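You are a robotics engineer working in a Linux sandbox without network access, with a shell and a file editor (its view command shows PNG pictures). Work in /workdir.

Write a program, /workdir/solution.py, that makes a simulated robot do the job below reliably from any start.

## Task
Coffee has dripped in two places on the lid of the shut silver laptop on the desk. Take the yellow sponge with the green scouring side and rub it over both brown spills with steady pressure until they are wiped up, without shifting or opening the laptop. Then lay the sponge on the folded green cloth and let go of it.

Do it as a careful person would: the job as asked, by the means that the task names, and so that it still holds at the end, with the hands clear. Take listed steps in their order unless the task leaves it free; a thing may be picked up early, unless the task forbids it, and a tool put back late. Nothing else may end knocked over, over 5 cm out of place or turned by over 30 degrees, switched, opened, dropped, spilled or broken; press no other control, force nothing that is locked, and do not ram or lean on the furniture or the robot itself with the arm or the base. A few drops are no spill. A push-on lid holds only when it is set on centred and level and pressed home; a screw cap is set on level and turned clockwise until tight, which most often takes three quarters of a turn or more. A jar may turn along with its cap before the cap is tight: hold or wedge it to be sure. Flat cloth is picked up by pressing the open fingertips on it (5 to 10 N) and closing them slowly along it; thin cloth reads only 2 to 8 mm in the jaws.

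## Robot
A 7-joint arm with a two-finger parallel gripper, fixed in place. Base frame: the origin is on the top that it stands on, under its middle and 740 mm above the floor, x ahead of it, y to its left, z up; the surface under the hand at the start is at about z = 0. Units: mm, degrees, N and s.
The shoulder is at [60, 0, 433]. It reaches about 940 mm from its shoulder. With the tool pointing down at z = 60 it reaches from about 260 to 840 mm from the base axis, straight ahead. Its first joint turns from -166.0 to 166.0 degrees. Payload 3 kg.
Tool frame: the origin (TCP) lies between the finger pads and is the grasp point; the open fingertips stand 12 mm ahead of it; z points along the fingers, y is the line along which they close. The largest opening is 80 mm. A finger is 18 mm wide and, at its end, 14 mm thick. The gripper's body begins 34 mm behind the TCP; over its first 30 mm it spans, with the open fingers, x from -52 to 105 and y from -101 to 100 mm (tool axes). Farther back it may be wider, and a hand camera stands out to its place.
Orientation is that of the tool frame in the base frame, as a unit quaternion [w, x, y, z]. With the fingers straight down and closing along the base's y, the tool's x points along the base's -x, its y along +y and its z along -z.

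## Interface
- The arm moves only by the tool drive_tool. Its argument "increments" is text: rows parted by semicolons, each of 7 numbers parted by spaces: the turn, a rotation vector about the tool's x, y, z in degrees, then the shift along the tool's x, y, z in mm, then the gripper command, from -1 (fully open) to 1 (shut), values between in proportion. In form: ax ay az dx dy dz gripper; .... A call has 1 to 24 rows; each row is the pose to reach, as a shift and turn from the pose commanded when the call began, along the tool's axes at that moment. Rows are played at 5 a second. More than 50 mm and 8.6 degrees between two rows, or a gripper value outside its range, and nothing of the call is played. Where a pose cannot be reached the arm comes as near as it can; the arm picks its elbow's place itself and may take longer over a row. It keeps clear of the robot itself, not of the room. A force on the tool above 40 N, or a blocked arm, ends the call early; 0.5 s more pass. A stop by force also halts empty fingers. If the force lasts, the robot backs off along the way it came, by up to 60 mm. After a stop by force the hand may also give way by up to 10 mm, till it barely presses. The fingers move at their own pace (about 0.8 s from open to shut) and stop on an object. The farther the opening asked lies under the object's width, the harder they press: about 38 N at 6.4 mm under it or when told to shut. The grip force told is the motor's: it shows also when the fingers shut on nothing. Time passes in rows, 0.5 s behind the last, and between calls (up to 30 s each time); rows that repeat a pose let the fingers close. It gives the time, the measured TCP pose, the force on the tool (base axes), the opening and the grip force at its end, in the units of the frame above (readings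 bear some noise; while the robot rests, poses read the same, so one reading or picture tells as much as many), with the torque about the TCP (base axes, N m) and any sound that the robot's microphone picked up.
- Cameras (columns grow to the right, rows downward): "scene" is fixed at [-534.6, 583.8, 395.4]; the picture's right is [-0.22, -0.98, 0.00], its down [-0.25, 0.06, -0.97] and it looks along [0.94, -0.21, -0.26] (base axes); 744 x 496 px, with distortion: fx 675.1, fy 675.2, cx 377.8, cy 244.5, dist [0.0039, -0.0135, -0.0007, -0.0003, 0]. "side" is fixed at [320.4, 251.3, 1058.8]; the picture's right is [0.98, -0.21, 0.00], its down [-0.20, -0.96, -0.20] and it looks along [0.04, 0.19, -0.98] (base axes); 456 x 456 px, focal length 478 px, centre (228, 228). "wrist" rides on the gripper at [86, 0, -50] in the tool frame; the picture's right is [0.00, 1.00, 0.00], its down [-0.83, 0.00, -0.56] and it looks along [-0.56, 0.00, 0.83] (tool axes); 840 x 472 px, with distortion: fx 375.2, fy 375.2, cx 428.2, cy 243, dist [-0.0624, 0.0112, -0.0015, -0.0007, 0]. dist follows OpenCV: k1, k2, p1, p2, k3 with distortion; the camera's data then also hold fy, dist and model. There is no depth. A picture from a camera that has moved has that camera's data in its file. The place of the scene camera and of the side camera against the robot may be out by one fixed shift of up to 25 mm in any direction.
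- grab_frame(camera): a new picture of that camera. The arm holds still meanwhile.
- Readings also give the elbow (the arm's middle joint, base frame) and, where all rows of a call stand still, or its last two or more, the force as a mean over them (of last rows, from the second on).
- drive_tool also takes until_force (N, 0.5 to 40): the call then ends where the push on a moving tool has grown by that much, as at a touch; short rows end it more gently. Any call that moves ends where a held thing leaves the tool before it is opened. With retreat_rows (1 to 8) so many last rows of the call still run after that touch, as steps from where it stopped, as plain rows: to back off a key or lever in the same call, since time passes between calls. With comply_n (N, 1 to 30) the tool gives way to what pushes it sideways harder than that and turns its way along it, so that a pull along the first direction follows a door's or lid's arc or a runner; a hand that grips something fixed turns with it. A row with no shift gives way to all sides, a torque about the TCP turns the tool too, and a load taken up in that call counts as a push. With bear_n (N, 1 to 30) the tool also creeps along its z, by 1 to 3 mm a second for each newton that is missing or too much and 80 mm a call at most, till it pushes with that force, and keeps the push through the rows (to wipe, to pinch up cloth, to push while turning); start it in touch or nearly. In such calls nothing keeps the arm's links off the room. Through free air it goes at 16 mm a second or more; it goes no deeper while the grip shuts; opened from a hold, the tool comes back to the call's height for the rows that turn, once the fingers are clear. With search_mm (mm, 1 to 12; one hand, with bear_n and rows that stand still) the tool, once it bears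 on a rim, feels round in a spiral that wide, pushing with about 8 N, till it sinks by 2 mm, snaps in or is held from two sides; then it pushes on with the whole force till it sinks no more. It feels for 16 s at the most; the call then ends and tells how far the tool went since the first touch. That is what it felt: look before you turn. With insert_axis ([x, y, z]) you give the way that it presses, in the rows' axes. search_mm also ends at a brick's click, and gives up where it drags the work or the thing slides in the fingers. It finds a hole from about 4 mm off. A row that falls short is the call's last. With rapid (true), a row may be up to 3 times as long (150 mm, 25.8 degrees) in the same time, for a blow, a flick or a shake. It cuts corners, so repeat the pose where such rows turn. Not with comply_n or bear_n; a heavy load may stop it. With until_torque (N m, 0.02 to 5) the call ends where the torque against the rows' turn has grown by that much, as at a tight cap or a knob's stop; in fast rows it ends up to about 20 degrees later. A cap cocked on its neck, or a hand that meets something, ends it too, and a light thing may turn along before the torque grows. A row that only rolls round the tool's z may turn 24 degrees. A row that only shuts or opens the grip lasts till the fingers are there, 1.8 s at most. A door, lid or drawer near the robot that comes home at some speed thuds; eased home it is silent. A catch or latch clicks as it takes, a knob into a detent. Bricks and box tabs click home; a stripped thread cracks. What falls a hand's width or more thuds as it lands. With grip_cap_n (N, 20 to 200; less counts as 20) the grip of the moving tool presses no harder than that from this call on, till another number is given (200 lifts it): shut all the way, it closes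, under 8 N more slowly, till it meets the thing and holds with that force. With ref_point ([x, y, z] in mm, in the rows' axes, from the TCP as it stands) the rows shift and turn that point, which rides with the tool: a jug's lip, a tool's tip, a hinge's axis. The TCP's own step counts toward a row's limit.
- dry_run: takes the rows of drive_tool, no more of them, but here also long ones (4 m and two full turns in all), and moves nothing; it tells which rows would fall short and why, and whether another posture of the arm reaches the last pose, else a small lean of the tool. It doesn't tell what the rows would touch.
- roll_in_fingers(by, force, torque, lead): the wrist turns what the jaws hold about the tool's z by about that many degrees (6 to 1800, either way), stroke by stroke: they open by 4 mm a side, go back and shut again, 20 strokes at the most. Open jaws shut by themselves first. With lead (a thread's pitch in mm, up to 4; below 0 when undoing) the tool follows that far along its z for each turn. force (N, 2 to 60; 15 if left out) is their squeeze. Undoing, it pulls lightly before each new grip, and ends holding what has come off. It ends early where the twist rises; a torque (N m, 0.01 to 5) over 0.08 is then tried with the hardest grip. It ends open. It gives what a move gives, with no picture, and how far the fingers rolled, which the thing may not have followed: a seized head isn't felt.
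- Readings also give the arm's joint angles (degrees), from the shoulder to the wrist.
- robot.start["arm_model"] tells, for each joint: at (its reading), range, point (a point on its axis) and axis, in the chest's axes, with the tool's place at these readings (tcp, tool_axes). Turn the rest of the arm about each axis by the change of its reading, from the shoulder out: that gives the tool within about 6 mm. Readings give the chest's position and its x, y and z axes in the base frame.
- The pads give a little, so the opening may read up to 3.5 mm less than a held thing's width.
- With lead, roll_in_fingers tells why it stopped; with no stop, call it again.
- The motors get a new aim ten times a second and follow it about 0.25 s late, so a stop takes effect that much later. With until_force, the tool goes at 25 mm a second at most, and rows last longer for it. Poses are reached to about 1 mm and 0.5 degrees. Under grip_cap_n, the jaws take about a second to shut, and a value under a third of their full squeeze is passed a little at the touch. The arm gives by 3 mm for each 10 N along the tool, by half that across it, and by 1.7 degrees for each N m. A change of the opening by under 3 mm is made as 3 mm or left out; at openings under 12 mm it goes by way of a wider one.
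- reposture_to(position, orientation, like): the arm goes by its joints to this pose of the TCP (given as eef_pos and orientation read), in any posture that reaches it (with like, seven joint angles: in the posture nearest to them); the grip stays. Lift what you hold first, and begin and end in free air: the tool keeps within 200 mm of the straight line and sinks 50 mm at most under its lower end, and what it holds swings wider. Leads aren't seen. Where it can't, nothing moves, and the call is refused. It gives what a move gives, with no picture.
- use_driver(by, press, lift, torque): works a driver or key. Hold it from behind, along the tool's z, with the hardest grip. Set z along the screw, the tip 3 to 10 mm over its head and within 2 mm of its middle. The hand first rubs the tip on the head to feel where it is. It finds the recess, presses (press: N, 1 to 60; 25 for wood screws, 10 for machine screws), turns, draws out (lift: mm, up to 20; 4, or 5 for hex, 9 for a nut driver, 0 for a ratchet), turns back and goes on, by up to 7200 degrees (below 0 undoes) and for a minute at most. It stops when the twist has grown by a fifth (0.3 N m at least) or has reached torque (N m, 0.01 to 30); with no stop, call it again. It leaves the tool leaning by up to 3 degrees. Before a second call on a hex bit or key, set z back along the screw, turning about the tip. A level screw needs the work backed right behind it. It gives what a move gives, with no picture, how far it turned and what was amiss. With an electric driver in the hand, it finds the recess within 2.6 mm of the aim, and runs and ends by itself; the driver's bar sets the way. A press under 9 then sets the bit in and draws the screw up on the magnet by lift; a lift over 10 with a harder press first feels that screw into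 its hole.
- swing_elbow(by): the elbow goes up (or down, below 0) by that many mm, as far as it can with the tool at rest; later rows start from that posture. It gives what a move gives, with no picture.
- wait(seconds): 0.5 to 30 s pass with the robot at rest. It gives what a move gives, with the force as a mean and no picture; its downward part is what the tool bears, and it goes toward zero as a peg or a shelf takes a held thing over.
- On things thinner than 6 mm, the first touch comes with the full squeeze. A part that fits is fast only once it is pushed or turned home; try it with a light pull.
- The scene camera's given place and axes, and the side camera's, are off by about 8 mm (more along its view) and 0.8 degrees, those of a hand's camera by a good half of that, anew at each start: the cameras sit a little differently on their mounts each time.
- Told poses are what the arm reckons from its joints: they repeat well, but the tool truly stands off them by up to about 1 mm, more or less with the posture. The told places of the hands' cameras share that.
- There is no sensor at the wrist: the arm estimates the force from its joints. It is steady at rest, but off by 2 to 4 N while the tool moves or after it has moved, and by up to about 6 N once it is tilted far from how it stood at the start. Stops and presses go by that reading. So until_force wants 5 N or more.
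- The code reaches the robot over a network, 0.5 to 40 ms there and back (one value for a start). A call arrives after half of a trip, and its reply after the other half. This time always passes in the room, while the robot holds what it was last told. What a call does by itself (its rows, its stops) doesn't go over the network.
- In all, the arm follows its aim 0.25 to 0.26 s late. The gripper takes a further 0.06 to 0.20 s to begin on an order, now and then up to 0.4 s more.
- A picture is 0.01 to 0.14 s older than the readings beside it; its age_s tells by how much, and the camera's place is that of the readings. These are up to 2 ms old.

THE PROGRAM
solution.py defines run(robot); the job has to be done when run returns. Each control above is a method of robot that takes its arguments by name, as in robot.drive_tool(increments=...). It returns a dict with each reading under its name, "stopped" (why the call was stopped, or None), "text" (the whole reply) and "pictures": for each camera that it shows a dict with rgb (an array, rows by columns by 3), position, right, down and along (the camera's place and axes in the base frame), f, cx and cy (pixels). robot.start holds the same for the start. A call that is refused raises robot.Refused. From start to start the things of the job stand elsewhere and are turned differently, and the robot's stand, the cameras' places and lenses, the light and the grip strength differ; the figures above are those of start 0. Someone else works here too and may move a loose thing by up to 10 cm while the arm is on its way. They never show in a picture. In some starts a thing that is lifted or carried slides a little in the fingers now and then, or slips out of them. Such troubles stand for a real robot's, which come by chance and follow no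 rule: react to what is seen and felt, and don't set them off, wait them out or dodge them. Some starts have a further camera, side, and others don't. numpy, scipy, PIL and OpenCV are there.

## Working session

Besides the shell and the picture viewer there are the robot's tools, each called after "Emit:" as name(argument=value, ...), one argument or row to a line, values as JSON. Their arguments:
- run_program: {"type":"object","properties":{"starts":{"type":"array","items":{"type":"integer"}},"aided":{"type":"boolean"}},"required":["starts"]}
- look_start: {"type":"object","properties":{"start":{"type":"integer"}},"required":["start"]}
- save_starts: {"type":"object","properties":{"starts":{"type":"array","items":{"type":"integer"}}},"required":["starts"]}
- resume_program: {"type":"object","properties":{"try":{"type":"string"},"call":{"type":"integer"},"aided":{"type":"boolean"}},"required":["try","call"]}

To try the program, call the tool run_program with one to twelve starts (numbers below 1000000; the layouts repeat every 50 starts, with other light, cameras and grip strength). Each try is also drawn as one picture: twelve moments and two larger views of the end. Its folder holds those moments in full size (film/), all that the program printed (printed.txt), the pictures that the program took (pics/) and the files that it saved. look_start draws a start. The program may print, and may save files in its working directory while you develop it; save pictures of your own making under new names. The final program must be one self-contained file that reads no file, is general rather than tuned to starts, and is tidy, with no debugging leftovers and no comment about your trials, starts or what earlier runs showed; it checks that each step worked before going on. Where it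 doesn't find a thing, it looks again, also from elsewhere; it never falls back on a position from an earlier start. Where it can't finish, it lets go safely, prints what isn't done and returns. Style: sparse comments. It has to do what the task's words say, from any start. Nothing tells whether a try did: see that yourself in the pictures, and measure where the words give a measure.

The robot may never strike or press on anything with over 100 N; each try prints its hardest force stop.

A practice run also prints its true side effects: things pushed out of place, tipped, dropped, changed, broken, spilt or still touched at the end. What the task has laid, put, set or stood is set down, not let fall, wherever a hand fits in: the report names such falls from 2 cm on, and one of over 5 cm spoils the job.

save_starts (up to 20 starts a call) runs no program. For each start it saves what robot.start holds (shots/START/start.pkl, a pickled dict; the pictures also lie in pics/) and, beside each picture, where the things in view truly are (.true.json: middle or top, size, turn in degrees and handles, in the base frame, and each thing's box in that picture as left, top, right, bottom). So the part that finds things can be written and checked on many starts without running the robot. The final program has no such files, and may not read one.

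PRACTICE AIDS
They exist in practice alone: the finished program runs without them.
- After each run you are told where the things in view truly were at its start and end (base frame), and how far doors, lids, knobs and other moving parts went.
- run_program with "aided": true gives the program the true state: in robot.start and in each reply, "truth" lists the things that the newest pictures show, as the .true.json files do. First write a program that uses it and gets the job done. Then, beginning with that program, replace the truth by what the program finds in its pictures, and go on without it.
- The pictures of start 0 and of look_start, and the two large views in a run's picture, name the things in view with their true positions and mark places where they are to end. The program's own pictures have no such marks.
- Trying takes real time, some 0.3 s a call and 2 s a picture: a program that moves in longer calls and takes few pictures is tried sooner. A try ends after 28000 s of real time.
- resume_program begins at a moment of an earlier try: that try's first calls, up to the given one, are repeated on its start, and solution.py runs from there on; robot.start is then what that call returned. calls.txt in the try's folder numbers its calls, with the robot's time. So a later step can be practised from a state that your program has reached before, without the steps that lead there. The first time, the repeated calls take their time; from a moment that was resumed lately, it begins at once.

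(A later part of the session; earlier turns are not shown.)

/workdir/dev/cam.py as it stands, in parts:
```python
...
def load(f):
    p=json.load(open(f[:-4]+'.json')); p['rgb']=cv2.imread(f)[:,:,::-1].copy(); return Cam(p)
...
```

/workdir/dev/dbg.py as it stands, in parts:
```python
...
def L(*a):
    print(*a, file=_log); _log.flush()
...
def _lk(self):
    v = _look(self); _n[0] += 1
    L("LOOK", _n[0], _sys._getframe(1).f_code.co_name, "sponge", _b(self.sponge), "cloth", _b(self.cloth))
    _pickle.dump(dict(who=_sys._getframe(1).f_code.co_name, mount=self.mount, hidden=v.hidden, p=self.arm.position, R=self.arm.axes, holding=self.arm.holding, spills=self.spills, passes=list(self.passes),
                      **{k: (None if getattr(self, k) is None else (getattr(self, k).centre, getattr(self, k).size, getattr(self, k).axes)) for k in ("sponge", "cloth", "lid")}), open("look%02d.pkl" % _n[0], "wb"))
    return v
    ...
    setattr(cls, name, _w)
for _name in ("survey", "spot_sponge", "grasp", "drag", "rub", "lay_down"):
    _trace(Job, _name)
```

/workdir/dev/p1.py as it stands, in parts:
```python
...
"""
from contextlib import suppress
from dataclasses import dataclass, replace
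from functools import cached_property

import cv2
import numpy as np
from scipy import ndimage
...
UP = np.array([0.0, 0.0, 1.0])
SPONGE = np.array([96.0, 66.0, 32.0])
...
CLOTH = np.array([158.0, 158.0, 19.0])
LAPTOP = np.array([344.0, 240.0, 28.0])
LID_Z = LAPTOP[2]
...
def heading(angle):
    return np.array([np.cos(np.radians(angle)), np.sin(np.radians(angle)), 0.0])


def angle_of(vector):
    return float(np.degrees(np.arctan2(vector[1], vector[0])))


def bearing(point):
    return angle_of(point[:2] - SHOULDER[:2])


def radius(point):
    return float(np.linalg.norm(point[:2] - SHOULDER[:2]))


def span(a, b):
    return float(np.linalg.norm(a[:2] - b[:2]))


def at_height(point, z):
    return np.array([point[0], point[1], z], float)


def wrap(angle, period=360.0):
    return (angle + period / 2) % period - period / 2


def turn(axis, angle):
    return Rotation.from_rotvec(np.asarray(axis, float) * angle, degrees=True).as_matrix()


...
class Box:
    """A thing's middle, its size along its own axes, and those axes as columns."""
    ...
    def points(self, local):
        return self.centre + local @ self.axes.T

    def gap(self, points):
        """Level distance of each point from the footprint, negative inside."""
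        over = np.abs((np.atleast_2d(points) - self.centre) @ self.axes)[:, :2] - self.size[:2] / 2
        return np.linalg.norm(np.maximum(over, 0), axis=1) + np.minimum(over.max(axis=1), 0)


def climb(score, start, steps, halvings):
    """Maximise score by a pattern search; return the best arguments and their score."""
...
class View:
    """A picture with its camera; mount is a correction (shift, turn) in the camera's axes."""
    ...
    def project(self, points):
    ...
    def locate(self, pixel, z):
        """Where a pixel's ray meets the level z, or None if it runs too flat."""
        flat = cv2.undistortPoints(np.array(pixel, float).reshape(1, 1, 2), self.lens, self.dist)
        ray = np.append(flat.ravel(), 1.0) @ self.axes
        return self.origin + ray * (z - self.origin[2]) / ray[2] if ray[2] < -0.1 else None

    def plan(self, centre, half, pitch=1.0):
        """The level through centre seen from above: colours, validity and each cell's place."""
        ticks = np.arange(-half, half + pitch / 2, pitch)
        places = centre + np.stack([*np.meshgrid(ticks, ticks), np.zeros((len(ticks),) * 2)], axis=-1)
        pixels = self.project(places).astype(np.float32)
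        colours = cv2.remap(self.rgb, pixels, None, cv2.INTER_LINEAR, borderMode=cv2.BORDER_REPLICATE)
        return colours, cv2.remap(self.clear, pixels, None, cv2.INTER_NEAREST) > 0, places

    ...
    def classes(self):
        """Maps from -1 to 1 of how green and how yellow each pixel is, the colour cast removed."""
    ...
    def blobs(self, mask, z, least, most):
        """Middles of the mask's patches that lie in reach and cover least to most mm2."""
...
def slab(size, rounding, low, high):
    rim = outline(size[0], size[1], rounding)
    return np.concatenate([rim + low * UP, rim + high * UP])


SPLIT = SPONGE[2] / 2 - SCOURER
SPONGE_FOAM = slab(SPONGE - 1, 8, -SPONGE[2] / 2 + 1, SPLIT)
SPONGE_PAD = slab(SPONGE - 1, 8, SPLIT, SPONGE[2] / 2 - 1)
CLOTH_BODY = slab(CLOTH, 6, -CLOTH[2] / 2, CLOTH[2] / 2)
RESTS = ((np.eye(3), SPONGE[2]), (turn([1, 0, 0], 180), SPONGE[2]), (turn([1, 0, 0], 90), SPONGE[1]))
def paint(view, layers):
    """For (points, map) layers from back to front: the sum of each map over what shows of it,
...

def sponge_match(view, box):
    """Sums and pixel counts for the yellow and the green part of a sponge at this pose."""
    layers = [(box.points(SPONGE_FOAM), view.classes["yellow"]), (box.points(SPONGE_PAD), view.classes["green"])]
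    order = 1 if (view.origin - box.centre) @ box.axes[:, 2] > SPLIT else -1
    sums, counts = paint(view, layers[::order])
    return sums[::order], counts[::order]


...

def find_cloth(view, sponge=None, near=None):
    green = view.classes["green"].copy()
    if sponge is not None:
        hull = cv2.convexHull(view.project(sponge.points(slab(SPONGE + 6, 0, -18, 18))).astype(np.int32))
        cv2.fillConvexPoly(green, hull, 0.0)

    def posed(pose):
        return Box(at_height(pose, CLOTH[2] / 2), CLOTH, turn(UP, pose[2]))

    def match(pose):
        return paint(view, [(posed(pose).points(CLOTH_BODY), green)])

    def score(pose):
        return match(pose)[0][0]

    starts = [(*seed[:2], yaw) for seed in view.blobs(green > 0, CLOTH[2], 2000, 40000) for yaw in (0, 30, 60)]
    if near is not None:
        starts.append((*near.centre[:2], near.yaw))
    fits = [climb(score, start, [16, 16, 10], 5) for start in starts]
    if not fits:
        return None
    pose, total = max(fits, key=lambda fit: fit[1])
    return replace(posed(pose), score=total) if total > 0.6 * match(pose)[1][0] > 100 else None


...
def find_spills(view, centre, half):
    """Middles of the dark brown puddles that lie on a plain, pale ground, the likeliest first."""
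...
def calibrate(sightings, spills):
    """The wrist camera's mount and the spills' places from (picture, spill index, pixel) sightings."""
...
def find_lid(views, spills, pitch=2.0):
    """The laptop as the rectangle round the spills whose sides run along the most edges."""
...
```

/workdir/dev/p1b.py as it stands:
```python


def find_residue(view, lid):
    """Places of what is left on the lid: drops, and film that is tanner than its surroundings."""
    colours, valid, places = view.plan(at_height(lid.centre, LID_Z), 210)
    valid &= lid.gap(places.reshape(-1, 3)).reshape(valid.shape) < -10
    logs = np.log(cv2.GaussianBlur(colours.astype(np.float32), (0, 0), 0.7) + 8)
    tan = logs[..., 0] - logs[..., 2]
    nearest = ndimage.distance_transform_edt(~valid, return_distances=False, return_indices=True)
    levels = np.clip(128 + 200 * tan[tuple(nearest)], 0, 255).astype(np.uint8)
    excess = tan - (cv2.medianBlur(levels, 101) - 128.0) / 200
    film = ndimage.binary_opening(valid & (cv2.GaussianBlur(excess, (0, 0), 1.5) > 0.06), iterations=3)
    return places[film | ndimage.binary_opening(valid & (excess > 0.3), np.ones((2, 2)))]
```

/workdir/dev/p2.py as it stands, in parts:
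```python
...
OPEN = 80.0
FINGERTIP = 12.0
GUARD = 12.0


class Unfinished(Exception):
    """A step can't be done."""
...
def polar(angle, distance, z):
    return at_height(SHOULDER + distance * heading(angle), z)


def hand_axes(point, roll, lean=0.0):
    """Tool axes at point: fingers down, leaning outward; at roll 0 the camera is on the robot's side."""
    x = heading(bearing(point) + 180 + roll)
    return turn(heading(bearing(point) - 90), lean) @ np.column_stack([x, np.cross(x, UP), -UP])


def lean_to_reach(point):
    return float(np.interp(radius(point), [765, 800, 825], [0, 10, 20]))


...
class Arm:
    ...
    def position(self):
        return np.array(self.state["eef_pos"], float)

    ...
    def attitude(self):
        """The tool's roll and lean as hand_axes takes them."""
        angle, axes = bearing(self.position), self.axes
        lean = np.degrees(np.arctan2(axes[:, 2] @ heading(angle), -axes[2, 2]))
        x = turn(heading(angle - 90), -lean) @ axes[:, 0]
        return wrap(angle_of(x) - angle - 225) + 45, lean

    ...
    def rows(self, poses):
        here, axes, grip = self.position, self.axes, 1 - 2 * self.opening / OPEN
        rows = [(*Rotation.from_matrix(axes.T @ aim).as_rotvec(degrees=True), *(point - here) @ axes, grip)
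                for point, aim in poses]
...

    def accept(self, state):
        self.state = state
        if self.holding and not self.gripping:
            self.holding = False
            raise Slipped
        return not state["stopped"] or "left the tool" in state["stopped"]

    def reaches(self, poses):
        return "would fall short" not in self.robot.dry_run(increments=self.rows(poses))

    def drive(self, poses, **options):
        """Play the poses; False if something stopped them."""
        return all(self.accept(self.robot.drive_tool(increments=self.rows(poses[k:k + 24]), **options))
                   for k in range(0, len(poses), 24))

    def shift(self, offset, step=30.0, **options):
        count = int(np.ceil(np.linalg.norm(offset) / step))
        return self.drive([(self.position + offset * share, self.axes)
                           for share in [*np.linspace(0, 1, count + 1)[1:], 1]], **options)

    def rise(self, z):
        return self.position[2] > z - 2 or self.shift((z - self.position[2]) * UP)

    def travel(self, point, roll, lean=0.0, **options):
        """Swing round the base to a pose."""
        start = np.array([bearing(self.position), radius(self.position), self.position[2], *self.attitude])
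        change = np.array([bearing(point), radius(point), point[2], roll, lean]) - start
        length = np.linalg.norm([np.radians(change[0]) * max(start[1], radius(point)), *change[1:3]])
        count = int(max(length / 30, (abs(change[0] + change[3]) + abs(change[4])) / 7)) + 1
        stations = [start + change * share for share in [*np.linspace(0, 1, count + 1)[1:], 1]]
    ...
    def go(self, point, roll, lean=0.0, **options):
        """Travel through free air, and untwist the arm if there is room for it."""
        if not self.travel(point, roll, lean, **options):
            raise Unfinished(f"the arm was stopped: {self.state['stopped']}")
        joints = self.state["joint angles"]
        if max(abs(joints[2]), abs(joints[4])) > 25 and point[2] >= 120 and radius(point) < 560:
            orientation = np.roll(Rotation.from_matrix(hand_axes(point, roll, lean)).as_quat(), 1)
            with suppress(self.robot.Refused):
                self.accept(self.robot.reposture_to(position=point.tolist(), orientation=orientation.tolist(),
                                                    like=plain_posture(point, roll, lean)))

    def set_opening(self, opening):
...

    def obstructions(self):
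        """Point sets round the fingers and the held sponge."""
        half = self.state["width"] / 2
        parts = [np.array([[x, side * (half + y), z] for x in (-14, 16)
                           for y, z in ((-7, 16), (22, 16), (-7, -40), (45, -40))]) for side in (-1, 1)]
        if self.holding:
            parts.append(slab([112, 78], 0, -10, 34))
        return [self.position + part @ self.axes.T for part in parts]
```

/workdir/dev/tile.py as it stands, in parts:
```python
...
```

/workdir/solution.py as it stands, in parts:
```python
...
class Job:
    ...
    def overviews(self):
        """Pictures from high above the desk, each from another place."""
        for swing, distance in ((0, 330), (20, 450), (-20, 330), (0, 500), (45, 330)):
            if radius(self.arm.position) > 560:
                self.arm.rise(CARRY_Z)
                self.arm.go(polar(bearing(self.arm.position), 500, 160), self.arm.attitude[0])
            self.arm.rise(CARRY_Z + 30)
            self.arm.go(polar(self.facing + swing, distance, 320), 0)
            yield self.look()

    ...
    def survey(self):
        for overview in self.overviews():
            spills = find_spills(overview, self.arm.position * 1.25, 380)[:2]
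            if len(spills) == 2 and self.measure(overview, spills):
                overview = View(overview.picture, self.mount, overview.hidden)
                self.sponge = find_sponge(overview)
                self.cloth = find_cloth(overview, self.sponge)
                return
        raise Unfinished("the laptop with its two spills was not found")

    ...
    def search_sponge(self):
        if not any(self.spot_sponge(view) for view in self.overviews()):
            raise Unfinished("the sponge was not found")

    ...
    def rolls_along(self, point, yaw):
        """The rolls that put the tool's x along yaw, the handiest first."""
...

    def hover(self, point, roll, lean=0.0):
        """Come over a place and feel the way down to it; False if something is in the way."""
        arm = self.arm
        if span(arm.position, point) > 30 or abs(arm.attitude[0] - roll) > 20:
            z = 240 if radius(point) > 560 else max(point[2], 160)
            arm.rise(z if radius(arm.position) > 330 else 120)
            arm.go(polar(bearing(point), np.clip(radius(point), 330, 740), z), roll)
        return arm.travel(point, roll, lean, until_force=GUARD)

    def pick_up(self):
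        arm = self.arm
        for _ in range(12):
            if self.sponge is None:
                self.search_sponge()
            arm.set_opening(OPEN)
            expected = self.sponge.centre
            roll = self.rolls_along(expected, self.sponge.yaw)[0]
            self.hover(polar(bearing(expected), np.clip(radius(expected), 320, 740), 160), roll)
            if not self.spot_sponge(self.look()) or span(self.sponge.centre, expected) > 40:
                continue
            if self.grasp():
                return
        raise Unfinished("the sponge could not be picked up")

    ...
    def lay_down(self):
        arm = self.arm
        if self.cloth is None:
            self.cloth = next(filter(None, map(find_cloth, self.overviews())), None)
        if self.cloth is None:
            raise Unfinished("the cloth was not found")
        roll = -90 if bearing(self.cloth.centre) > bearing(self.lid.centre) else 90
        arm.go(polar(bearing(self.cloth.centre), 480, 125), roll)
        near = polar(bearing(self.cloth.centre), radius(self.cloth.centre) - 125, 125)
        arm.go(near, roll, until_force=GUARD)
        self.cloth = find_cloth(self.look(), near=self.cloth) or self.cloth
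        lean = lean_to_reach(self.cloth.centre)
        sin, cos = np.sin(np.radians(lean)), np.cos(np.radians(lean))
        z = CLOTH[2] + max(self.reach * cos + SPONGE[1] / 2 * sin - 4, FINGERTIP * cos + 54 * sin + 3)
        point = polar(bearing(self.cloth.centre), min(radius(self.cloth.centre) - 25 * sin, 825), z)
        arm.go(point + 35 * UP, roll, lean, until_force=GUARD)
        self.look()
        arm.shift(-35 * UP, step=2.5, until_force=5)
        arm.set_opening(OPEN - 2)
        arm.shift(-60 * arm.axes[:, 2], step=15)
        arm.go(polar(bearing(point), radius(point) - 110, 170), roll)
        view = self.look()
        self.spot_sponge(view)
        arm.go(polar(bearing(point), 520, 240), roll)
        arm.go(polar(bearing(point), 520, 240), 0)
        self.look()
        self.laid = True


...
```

View /workdir/dev/m.png

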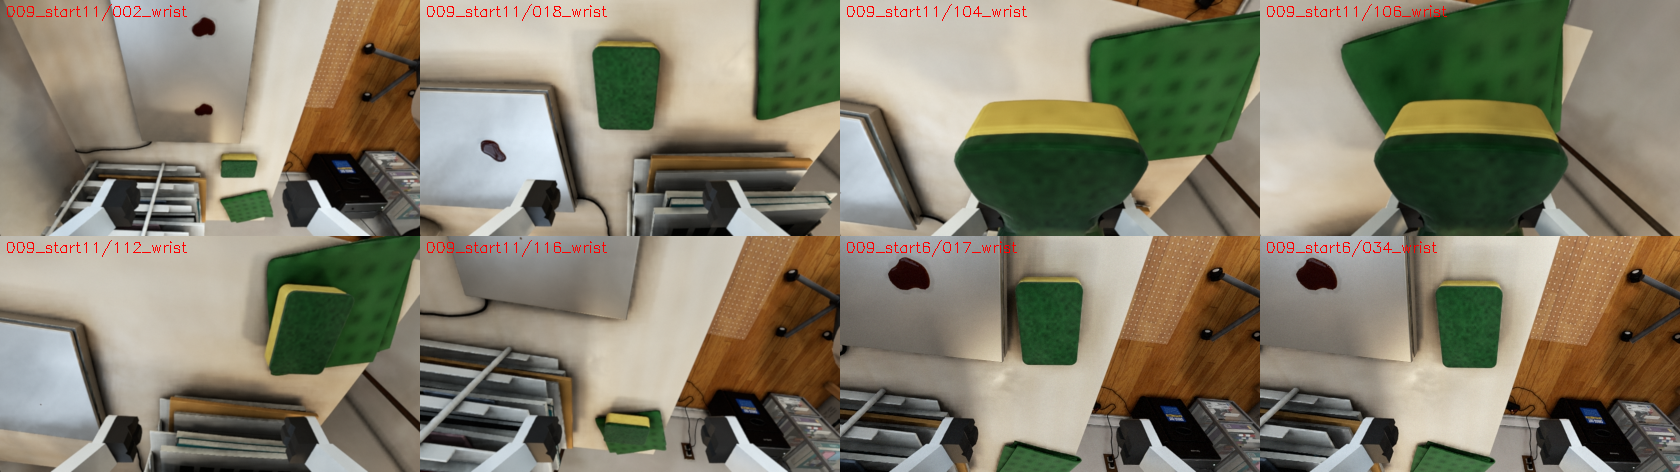

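```bash
cd /workdir/runs; tail -17 009_start11/log.txt | cut -c1-170; f=$(grep -l "w 40.2" 010*/log.txt); echo $f; grep -B4 -A6 "w 40.2" $f | grep -v TEXT | cut -c1-150 | head -30; ls 009_start11/film; python3 ../dev/tile.py 2 1 009_start11/film/$(ls 009_start11/film | tail -3 | head -1) 009_start11/film/$(ls 009_start11/film | tail -2 | head -1)
```

```text
>> lay_down
  t=138.4 lay_down/go/travel [335.9, 394.5, 125.1] F [-1.1, -1.1, 1.2] w 47.3 5.3 q [ 64  26  -7 138  12  16  82]  
  t=149.6 lay_down/go/travel [483.3, 607.9, 126.1] F [0.5, -3.2, -0.3] w 47.3 5.6 q [61 58 -8 74  8 48 86]  
LOOK 15 lay_down sponge None cloth [555.  710.8   9.5] yaw -23.8 up 1.00
  t=154.2 lay_down/go/travel [539.6, 671.6, 87.0] F [-0.3, -0.7, 1.5] w 47.3 5.5 q [58 74 -6 56 10 29 85]  
LOOK 16 lay_down sponge None cloth [561.6 703.    9.5] yaw -24.4 up 1.00
  t=157.8 lay_down/shift [539.3, 671.7, 51.5] F [-0.9, 0.0, 0.5] w 47.3 5.4 q [58 81 -6 49 10 30 86]  
  t=159.3 lay_down/set_opening [539.2, 671.7, 51.5] F [-0.9, -0.1, 0.5] w 78.3 0.1 q [58 81 -6 49 10 30 86]  
  t=161.0 lay_down/shift [527.1, 654.3, 108.4] F [-0.3, 0.0, -0.3] w 78.3 0.0 q [59 66 -6 70 11 24 84]  
  t=162.5 lay_down/go/travel [475.0, 582.5, 170.8] F [0.2, -1.8, -0.7] w 78.3 0.0 q [61 49 -8 85  8 47 86]  
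LOOK 17 lay_down sponge None cloth [561.6 703.    9.5] yaw -24.4 up 1.00
>> spot_sponge
<< spot_sponge True sponge [535.  680.2  44. ] yaw 52.5 up 1.00 cloth [561.6 703.    9.5] yaw -24.4 up 1.00
  t=165.9 lay_down/go/travel [362.7, 423.6, 240.4] F [0.5, 0.9, 0.3] w 78.3 0.0 q [ 65  13 -11 133   4  34  87]  
  t=169.3 lay_down/go/travel [362.2, 423.2, 240.0] F [0.1, -0.7, -1.3] w 78.3 0.1 q [ 52  13   2 133  -1  34   0]  
LOOK 18 lay_down sponge [535.  680.2  44. ] yaw 52.5 up 1.00 cloth [561.6 703.    9.5] yaw -24.4 up 1.00
<< lay_down  sponge [535.  680.2  44. ] yaw 52.5 up 1.00 cloth [561.6 703.    9.5] yaw -24.4 up 1.00
010_start13/log.txt
  t=75.4 rub [307.7, 243.4, 52.1] F [1.1, 0.2, 3.5] w 46.7 5.4 q [ 43  34   4 156  11 -10   0]  
  t=77.9 rub [338.7, 198.7, 52.0] F [-0.9, 1.6, 2.4] w 46.7 4.8 q [ 36  33   2 157   7 -10  -5]  
  t=83.2 rub [339.6, 217.8, 52.1] F [2.3, -0.4, 1.7] w 46.7 5.2 q [ 38  34   2 155   7  -9  -3]  
RES D [1.78, -0.07, 0.02] [1.16, 0.3, 3.41] 52.1 52.1
  t=84.2 rub/rise/shift [339.3, 217.2, 87.0] F [1.1, 0.1, 0.4] w 40.2 6.6 q [ 38  26   1 159   7  -4  -3] stopped in row 3: the held thing left the to
  t=85.9 view_of/go/travel [359.6, 211.7, 219.9] F [0.8, -0.1, -0.3] w 47.5 4.1 q [ 42  -4  -8 162  -1  22   0]  
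LOOK 9 view_of sponge None cloth [550.3 623.7   9.5] yaw 60.6 up 1.00
  t=87.6 rub/go/travel [339.0, 198.1, 87.6] F [-0.7, 0.2, -0.8] w 47.5 4.5 q [ 36  25   1 160   7  -6  -6]  
  t=88.5 rub/shift [339.1, 197.4, 63.5] F [0.6, 0.4, -0.2] w 47.5 4.8 q [ 35  31   2 158   7  -9  -6]  
  t=89.9 rub [339.0, 197.5, 63.5] F [0.7, 0.5, -0.2] w 47.5 4.6 q [ 35  31   2 158   7  -9  -6]  
00_0s.png
01_18s.png
02_30s.png
03_42s.png
04_57s.png
05_71s.png
06_92s.png
07_103s.png
08_118s.png
09_132s.png
10_158s.png
11_169s.png
```

View /workdir/dev/m.png

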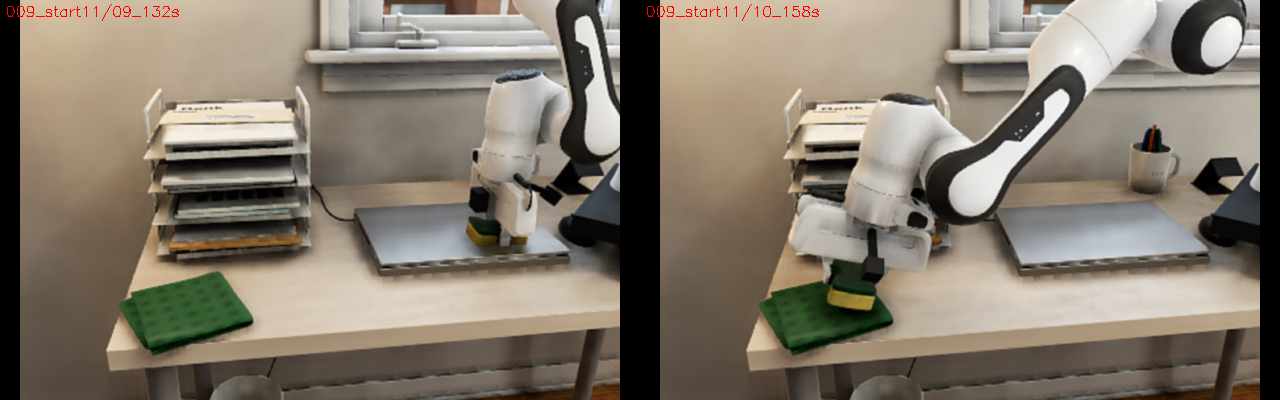

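```bash
cd /workdir/dev; python3 - <<'EOF'
s=open('p1.py').read()
s=s.replace('import cv2\n','import cv2\n',1).replace('from contextlib import suppress\n','import re\nfrom contextlib import suppress\n')
a=s.index('def sponge_match'); b=s.index('def find_cloth')
s=s[:a]+'''def green_beside(view, points):
    """The green map with nothing to be gained where these points show."""
    inside = np.zeros(view.rgb.shape[:2], np.uint8)
    cv2.fillConvexPoly(inside, cv2.convexHull(view.project(points).astype(np.int32)), 1)
    return np.where(inside, np.minimum(view.classes["green"], 0), view.classes["green"])


def sponge_match(view, box, green):
    """Sums and pixel counts for the yellow and the green part of a sponge at this pose."""
    layers = [(box.points(SPONGE_FOAM), view.classes["yellow"]), (box.points(SPONGE_PAD), green)]
    order = 1 if (view.origin - box.centre) @ box.axes[:, 2] > SPLIT else -1
    sums, counts = paint(view, layers[::order])
    return sums[::order], counts[::order]


def fit_sponge(view, box, green, step, halvings):
    """Refine a sponge's place and yaw."""
    def moved(change):
        return replace(box, centre=box.centre + at_height(change, 0), axes=turn(UP, change[2]) @ box.axes)

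    change, score = climb(lambda c: sponge_match(view, moved(c), green)[0] @ [2, 1], np.zeros(3), [step] * 3, halvings)
    return replace(moved(change), score=score)


def is_sponge(view, box):
    sums, counts = sponge_match(view, box, view.classes["green"])
    return counts.min() > 0.015 * counts.sum() > 2 and (sums > 0.25 * counts).all() and sums.sum() > 0.6 * counts.sum()


def find_sponge(view, lid, cloth=None, near=None):
    """The sponge on the desk, the lid or the cloth, lying on either face or standing on its side."""
    green = view.classes["green"] if cloth is None else green_beside(view, cloth.points(CLOTH_BODY))
    labels, _ = ndimage.label(view.classes["yellow"] > 0)
    touching = np.unique(labels[ndimage.binary_dilation(view.classes["green"] > 0, iterations=4)])
    seeds = view.blobs(np.isin(labels, touching[touching > 0]), 25, 60, 11000) + view.blobs(green > 0, 35, 600, 11000)
    seeds = [s for k, s in enumerate(seeds) if all(span(s, other) > 25 for other in seeds[:k])]
    supports = [thing for thing in (lid, cloth) if thing is not None]

    def level_at(point):
        return max((thing.size[2] for thing in supports if thing.gap(point)[0] < 0), default=0.0)

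    rough = [] if near is None else [fit_sponge(view, near, green, 4, 2)]
    for seed, (rest, height) in product(seeds, RESTS):
        for level in {0.0, *(thing.size[2] for thing in supports if thing.gap(seed)[0] < 60)}:
            middle = view.locate(view.project(seed), level + height / 2)
            fits = [fit_sponge(view, Box(middle, SPONGE, turn(UP, yaw) @ rest), green, 20, 2)
                    for yaw in range(0, 180 if height == SPONGE[2] else 360, 60)]
            rough += [box for box in fits if level_at(box.centre) == level]
    rough.sort(key=lambda box: -box.score)
    fine = [fit_sponge(view, box, green, 4, 4) for box in rough[:8]]
    return max((box for box in fine if is_sponge(view, box)), key=lambda box: box.score, default=None)


'''+s[b:]
s=s.replace('''    green = view.classes["green"].copy()
    if sponge is not None:
        hull = cv2.convexHull(view.project(sponge.points(slab(SPONGE + 6, 0, -18, 18))).astype(np.int32))
        cv2.fillConvexPoly(green, hull, 0.0)
''','''    green = view.classes["green"].copy()
    if sponge is not None:
        hull = cv2.convexHull(view.project(sponge.points(slab(SPONGE + 6, 0, -18, 18))).astype(np.int32))
        cv2.fillConvexPoly(green, hull, 0.0)
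''')
s=s.replace('from functools import cached_property\n','from functools import cached_property\nfrom itertools import product\n')
open('p1.py','w').write(s)

s=open('p2.py').read()
a=s.index('    def accept('); b=s.index('    def shift(')
s=s[:a]+'''    def accept(self, state):
        self.state = state
        if self.holding and not self.gripping:
            self.holding = False
            raise Slipped

    def reaches(self, poses):
        return "would fall short" not in self.robot.dry_run(increments=self.rows(poses))

    def drive(self, poses, **options):
        """Play the poses; False if something is in the way."""
        for _ in range(len(poses) + 3):
            if not poses:
                return True
            self.accept(self.robot.drive_tool(increments=self.rows(poses[:24]), **options))
            stop = self.state["stopped"]
            # The soft sponge can read as lost for a moment although it is still gripped.
            wobble = stop and re.search(r"row (\\d+): the held thing left", stop)
            if stop and not wobble:
                return False
            poses = poses[int(wobble[1]) - 1 if wobble else 24:]
        return False

    def push(self):
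        """The upward force on the tool at rest."""
        self.accept(self.robot.wait(seconds=0.5))
        return self.state["ft_force"][2]

'''+s[b:]
s=s.replace("parts.append(slab([112, 78], 0, -10, 34))","parts.append(slab([102, 76], 0, -10, 29))")
open('p2.py','w').write(s)
EOF
cat > p3.py <<'EOF'


# ---------------------------------------------------------------- job

SQUEEZED = 46.0
GRASP_Z = 26.0
SQUASH = 6.0
CARRY_Z = 88.0
FINGERS = np.array([[x, y, 0] for x in (-10, 0, 10) for y in (-54, -38, 38, 54)], float)
# Sideways start and end of each rub across a spill, and the length of its strokes.
RUBS = ((55, -15, 12), (-50, 20, 22), (50, -20, 22), (-25, 25, 22))
EXTRA_RUBS = 5


@dataclass
class Spill:
    place: np.ndarray
    rubs: int = 0
    gone: bool = False


class Job:
    def __init__(self, robot):
        self.robot, self.arm = robot, Arm(robot)
        self.mount = np.zeros(6)
        self.sponge = self.cloth = self.lid = self.taken_from = None
        self.spills, self.laid = [], False
        views = [View(picture) for picture in robot.start["pictures"].values()]
        greens = [place for view in views for place in view.blobs(view.classes["green"] > 0, 20, 600, 40000)]
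        self.facing = np.median([bearing(place) for place in greens or [self.arm.position]]) - 8

    # ------------------------------------------------------------ looking

    def look(self):
        picture = self.robot.grab_frame(camera="wrist")["pictures"]["wrist"]
        return View(picture, self.mount, self.arm.obstructions())

    def draw_back(self):
        """Lift the hand and bring it in from the far part of the desk without turning it."""
        arm = self.arm
        arm.rise(CARRY_Z)
        if radius(arm.position) > FAR:
            arm.go(polar(bearing(arm.position), 500, max(arm.position[2], 125)), arm.attitude[0])

    def overviews(self):
        """Pictures from high above the desk, each from another place."""
        self.draw_back()
        for swing, distance in ((0, 330), (20, 450), (-20, 330), (0, 520), (45, 330)):
            self.arm.go(polar(self.facing + swing, distance, 320), 0)
            yield self.look()

    def views_round(self, middle):
        views = []
        for roll, z, offset in ((-25, 170, 20), (40, 240, 50), (95, 170, 20)):
            point = middle + offset * hand_axes(middle, roll)[:, 0]
            self.arm.go(polar(bearing(point), np.clip(radius(point), 330, 500), z), roll)
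            views.append(self.look())
        return views

    def survey(self):
        """Find the spills and sight them from several sides, which also fixes the lid and the camera's mount."""
        for overview in self.overviews():
            spills = find_spills(overview, 1.25 * self.arm.position, 380)[:2]
            if len(spills) < 2:
                continue
            middle = np.mean(spills, axis=0)
            views = [overview, *self.views_round(middle)]
            sightings = [(view.picture, k, view.project(seen)) for view in views
                         for seen in find_spills(view, middle, 200)
                         for k, spill in enumerate(spills) if span(seen, spill) < 30]
            if min(sum(index == k for _, index, _ in sightings) for k in (0, 1)) < 3:
                continue
            mount, spills, misfit = calibrate(sightings, spills)
            views = [View(view.picture, mount, view.hidden) for view in views]
            if misfit < 4 and (lid := find_lid(views, spills)):
                self.mount, self.lid, self.spills = mount, lid, [Spill(place) for place in spills]
                self.spot_sponge(views[0])
                return
        raise Unfinished("the laptop with its two spills was not found")

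    def follow_laptop(self):
        """Measure the lid anew and carry the spills' places along with it."""
        lid = find_lid([next(self.overviews()), *self.views_round(self.lid.centre)], [self.lid.centre])
        if lid is None:
            raise Unfinished("the laptop was not found again")
        change = turn(UP, wrap(lid.yaw - self.lid.yaw, 180))
        for spill in self.spills:
            spill.place = lid.centre + change @ (spill.place - self.lid.centre)
        self.lid = lid

    def spot_sponge(self, view):
        self.cloth = find_cloth(view, near=self.cloth) or self.cloth
        self.sponge = find_sponge(view, self.lid, self.cloth, self.sponge)
        if self.sponge:
            self.cloth = find_cloth(view, self.sponge, self.cloth) or self.cloth
        return self.sponge

    def in_hand(self):
        """Whether the wrist camera shows the sponge between the fingers."""
        view = View(self.look().picture, self.mount)
        patch = self.arm.position + slab([60, 30], 0, -5, 5) @ self.arm.axes.T
        sums, counts = paint(view, [(patch, np.maximum(view.classes["green"], view.classes["yellow"]))])
        return sums[0] > 0

    # ------------------------------------------------------------ picking up

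    def hover(self, point, roll, lean=0.0):
        """Come over a place and feel the way down to it; False if something is in the way."""
        arm = self.arm
        if span(arm.position, point) > 40 or abs(arm.attitude[0] - roll) > 20:
            self.draw_back()
            z = 250 if radius(point) > FAR else 160
            arm.go(polar(bearing(point), np.clip(radius(point), 330, FAR), z), roll)
            arm.go(polar(bearing(point), np.clip(radius(point), 330, 740), z), roll, until_force=GUARD)
        return arm.travel(point, roll, lean, until_force=GUARD)

    def pick_up(self):
        for _ in range(10):
            if not self.sponge and not any(map(self.spot_sponge, self.overviews())):
                raise Unfinished("the sponge was not found")
            if self.arm.opening < OPEN:
                self.arm.set_opening(OPEN)
            expected = self.sponge.centre
            self.hover(polar(bearing(expected), np.clip(radius(expected), 320, 740), 160),
                       rolls_along(expected, self.sponge.yaw)[0])
            if self.spot_sponge(self.look()) and span(self.sponge.centre, expected) < 40 and self.grasp():
                return
        raise Unfinished("the sponge could not be picked up")

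    def grasp(self):
        """Take the sponge across its width, or else make room for that."""
        arm, sponge = self.arm, self.sponge
        point = sponge.centre + (GRASP_Z - SPONGE[2] / 2) * UP
        outward = heading(bearing(point))
        rolls = [roll for roll in rolls_along(point, sponge.yaw)
                 if all(arm.reaches([(point + spare * outward, hand_axes(point, roll))]) for spare in (-8, 8))]
        if not rolls:
            return self.drag(outward * (30 if radius(point) < FAR else -50))
        fingers = point + FINGERS @ hand_axes(point, rolls[0]).T
        for thing in filter(None, (self.lid, self.cloth)):
            gaps = thing.gap(fingers)
            if gaps.min() < 3 and thing.gap(point)[0] > 0:
                return self.drag(heading(angle_of(point - fingers[gaps.argmin()])) * (15 - gaps.min()))
        if not self.hover(point + 50 * UP, rolls[0]):
            return self.drag(-50 * outward)
        close = self.spot_sponge(self.look())
        if not close or np.linalg.norm(close.centre - sponge.centre) > 6 or abs(wrap(close.yaw - sponge.yaw, 180)) > 8:
            return False
        point, roll = at_height(close.centre, point[2]), rolls[0] + wrap(close.yaw - sponge.yaw, 180)
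        self.sponge, self.taken_from = None, (point, roll)
        if arm.travel(point + 30 * UP, roll) and arm.travel(point, roll, until_force=7):
            arm.set_opening(SQUEEZED)
            arm.holding = arm.gripping
        if not arm.holding:
            self.sponge = close
            arm.set_opening(OPEN)
        arm.rise(CARRY_Z)
        if arm.holding and not self.in_hand():
            raise Slipped
        return arm.holding

    def drag(self, offset):
        """Slide the sponge with the fingertips on its top."""
        arm, sponge = self.arm, self.sponge
        point = sponge.centre - 12 * heading(angle_of(offset)) + (SPONGE[2] / 2 + FINGERTIP) * UP
        lean = lean_to_reach(point)
        arm.set_opening(20)
        for roll in rolls_along(point, angle_of(offset) + 90):
            if arm.reaches([(point, hand_axes(point, roll, lean))]) and self.hover(point + 10 * UP, roll, lean):
                arm.shift(-15 * UP, step=2, until_force=6)
                arm.shift(offset, step=5, until_force=GUARD)
                self.sponge = replace(sponge, centre=sponge.centre + offset)
                break
        arm.rise(CARRY_Z + 30)
        return False

    def put_back(self):
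        """Set down whatever is still between the fingers where it was taken from."""
        arm = self.arm
        arm.holding = False
        if arm.opening < OPEN and self.taken_from and (arm.gripping or self.in_hand()):
            point, roll = self.taken_from
            self.hover(point + 30 * UP, roll)
            arm.shift(-30 * UP, step=3, until_force=6)
        arm.set_opening(OPEN)
        arm.rise(CARRY_Z + 30)

    # ------------------------------------------------------------ wiping

    def view_of(self, place, z):
        """A picture of a place on the lid, taken past the held sponge."""
        self.arm.go(polar(bearing(place), radius(place) + 72, z), 0, -10)
        return self.look()

    def confirm(self, spill):
        seen = [place for place in find_spills(self.view_of(spill.place, 140), spill.place, 100)
                if span(place, spill.place) < 10]
        if not seen:
            self.follow_laptop()

    def residue(self, spill):
        outward = heading(bearing(spill.place))
        left = np.concatenate([find_residue(self.view_of(spill.place + offset * outward, 200), self.lid)
                               for offset in (-25, 25)])
        return left[np.linalg.norm(left - spill.place, axis=1) < 110]

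    def press_on_lid(self):
        """Lower the sponge till it is squashed by a few millimetres; it then pushes like a spring."""
        arm = self.arm
        z = LID_Z + GRASP_Z - SQUASH
        arm.shift((z + 22 - arm.position[2]) * UP, step=8)
        free = arm.push()
        arm.shift(-22 * UP, step=4, until_force=7)
        for _ in range(12):
            if arm.push() - free > 2.5:
                return
            if arm.position[2] < LID_Z + FINGERTIP + 6:
                break
            arm.shift(-1.5 * UP)
        raise Slipped

    def rub(self, start, end, stroke):
        """Scrub to and fro along the sponge's length while moving from start to end."""
        arm = self.arm
        axes = hand_axes((start + end) / 2, 0)
        path = np.linspace(start, end, 24) + np.outer(np.resize([0, -stroke, 0, stroke], 24), axes[:, 0])
        for _ in range(6):
            if arm.reaches([(at_height(point + 8 * axes[:, 0], LID_Z + FINGERTIP), axes) for point in path]):
                break
            path -= 8 * axes[:, 0]
        L("outward", span(path[0], start))
        arm.go(at_height(path[0], CARRY_Z), wrap(bearing((start + end) / 2) - bearing(path[0])))
        self.press_on_lid()
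        arm.drive([(at_height(point, arm.position[2]), axes) for point in path[1:]])
        arm.rise(CARRY_Z)

    def wipe(self, spill):
        if spill.rubs == 0:
            self.confirm(spill)
        across = heading(bearing(spill.place) + 90)
        across *= np.sign(across @ (spill.place - self.lid.centre)) or 1
        while spill.rubs < len(RUBS):
            start, end, stroke = RUBS[spill.rubs]
            self.rub(spill.place + start * across, spill.place + end * across, stroke)
            spill.rubs += 1
        while len(left := self.residue(spill)):
            L("left", len(left), left.mean(axis=0) - spill.place)
            if spill.rubs >= len(RUBS) + EXTRA_RUBS:
                return
            spill.rubs += 1
            mark = max(left, key=lambda point: np.sum(np.linalg.norm(left - point, axis=1) < 25))
            inward = heading(angle_of(spill.place - mark))
            self.rub(mark + 5 * inward, mark + 30 * inward, 18)
        spill.gone = True

    # ------------------------------------------------------------ laying down

    def come_to_cloth(self):
        """Bring the sponge over the cloth, with the hand's camera on the side away from the laptop."""
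        arm = self.arm
        for _ in range(5):
            self.cloth = self.cloth or next(filter(None, map(find_cloth, self.overviews())), None)
            if self.cloth is None:
                break
            centre = self.cloth.centre
            roll = -90 if bearing(centre) > bearing(self.lid.centre) else 90
            if radius(arm.position) < FAR:
                arm.go(polar(bearing(centre), 480, 125), roll)
            arm.go(polar(bearing(centre), min(radius(centre) - 110, 750), 125), roll, until_force=GUARD)
            self.cloth = find_cloth(self.look(), near=self.cloth)
            if self.cloth is None or span(self.cloth.centre, centre) > 30:
                continue
            centre, lean = self.cloth.centre, lean_to_reach(self.cloth.centre)
            sin, cos = np.sin(np.radians(lean)), np.cos(np.radians(lean))
            z = CLOTH[2] + max(GRASP_Z * cos + SPONGE[1] / 2 * sin - 4, FINGERTIP * cos + 54 * sin + 3)
            arm.go(polar(bearing(centre), min(radius(centre) - 25 * sin, 825), z + 30), roll, lean, until_force=GUARD)
            self.cloth = find_cloth(self.look(), near=self.cloth)
            if self.cloth and span(self.cloth.centre, centre) < 25:
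                return
        raise Unfinished("the cloth was not found")

    def lay_down(self):
        arm = self.arm
        self.come_to_cloth()
        arm.shift(-30 * UP, step=2.5, until_force=5)
        point, roll = arm.position, arm.attitude[0]
        arm.set_opening(OPEN)
        arm.shift(55 * UP, step=10)
        arm.go(polar(bearing(point), min(radius(point) - 90, 740), 170), roll)
        self.sponge = None
        self.laid = self.spot_sponge(self.look()) and self.cloth.gap(self.sponge.centre)[0] < -20

    def do(self):
        self.survey()
        for _ in range(8):
            try:
                self.pick_up()
                for spill in sorted(self.spills, key=lambda spill: span(spill.place, self.arm.position)):
                    if not spill.gone:
                        self.wipe(spill)
                self.lay_down()
            except Slipped:
                self.put_back()
            if self.laid:
                return
        raise Unfinished("the sponge would not stay in the fingers or on the cloth")


def run(robot):
    job = Job(robot)
    try:
        job.do()
    except (Unfinished, robot.Refused) as trouble:
        print(f"Stopped: {trouble}.")
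        with suppress(Unfinished, robot.Refused):
            job.put_back()
    with suppress(Unfinished, robot.Refused):
        job.draw_back()
        job.arm.rise(200)
    if not job.spills or not all(spill.gone for spill in job.spills):
        print("Not done: the lid was not seen to be clean.")
    if not job.laid:
        print("Not done: the sponge is not on the cloth.")
EOF
python3 - <<'EOF'
s=open('/workdir/dev/p2.py').read()
s=s.replace('GUARD = 12.0\n','GUARD = 12.0\nFAR = 560.0\n').replace('radius(point) < 560','radius(point) <= FAR')
s=s.replace('''def lean_to_reach''','''def rolls_along(point, yaw):
    """The rolls that put the tool's x along yaw, the handiest first."""
    roll = wrap(yaw - bearing(point), 180)
    rolls = [r for r in (roll, roll - 180, roll + 180) if -110 < r < 200]
    return sorted(rolls, key=lambda r: abs(r - (-25 if radius(point) > FAR else 35)))


def lean_to_reach''')
open('/workdir/dev/p2.py','w').write(s)
s=open('/workdir/dev/p1.py').read()
s=s.replace('''    if not fits:
        return None
    pose, score = max(fits, key=lambda fit: fit[1])
    return Box(at_height(pose, LID_Z / 2), LAPTOP, turn(UP, pose[2]), score)''','''    pose, score = max(fits, key=lambda fit: fit[1], default=(None, 0))
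    return Box(at_height(pose, LID_Z / 2), LAPTOP, turn(UP, pose[2]), score) if score > 0.22 else None''')
open('/workdir/dev/p1.py','w').write(s)
s=open('/workdir/dev/dbg.py').read()
s=s.replace('("survey", "spot_sponge", "grasp", "drag", "rub", "lay_down")','("survey", "spot_sponge", "grasp", "drag", "rub", "lay_down", "put_back", "follow_laptop", "in_hand", "press_on_lid")').replace("spills=self.spills, passes=list(self.passes),","spills=[(x.place, x.rubs) for x in self.spills],")
open('/workdir/dev/dbg.py','w').write(s)
EOF
cat > res.py <<'EOF'
import sys,glob,json,pickle,time
exec(open('/workdir/dev/p1.py').read()+open('/workdir/dev/p1b.py').read())
def pic(f):
    p=json.load(open(f[:-4]+'.json')); p['rgb']=cv2.imread(f)[:,:,::-1].copy(); return p
def looks(d):
    P=sorted(glob.glob(d+'/pics/*wrist.png'))[1:]; K=sorted(glob.glob(d+'/look*.pkl'))
    for f,k in zip(P,K):
        m=pickle.load(open(k,'rb')); m['f']=f
        for n in ('sponge','cloth','lid'): m[n]=m[n] and Box(*m[n])
        yield m
def view(m): return View(pic(m['f']),m['mount'],m['hidden'])
def dirs(run): return sorted(glob.glob('/workdir/runs/%s_*'%run),key=lambda d:int(d.split('start')[1]))
EOF
cat > t4.py <<'EOF'
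from res import *
T=[]
for d in dirs('008')+dirs('010')[1:10]:
    for m in looks(d):
        if m['who']=='view_of' and m['p'][2]>170:
            v=view(m); c,valid,pl=v.plan(at_height(m['p']+25*m['R'][:,0],LID_Z),80)
            logs=np.log(cv2.GaussianBlur(c.astype(np.float32),(0,0),0.7)+8); tan=logs[...,0]-logs[...,2]
            t=np.clip(128+(tan-np.median(tan[valid]))*800,0,255).astype(np.uint8); t[~valid]=0
            T.append(np.vstack([c[...,::-1],np.dstack([t]*3)]))
T=T[:33]
cv2.imwrite('m.png',np.vstack([np.hstack(T[k:k+11]) for k in range(0,33,11)]))
EOF
python3 t4.py
```

```text
(no output)
```

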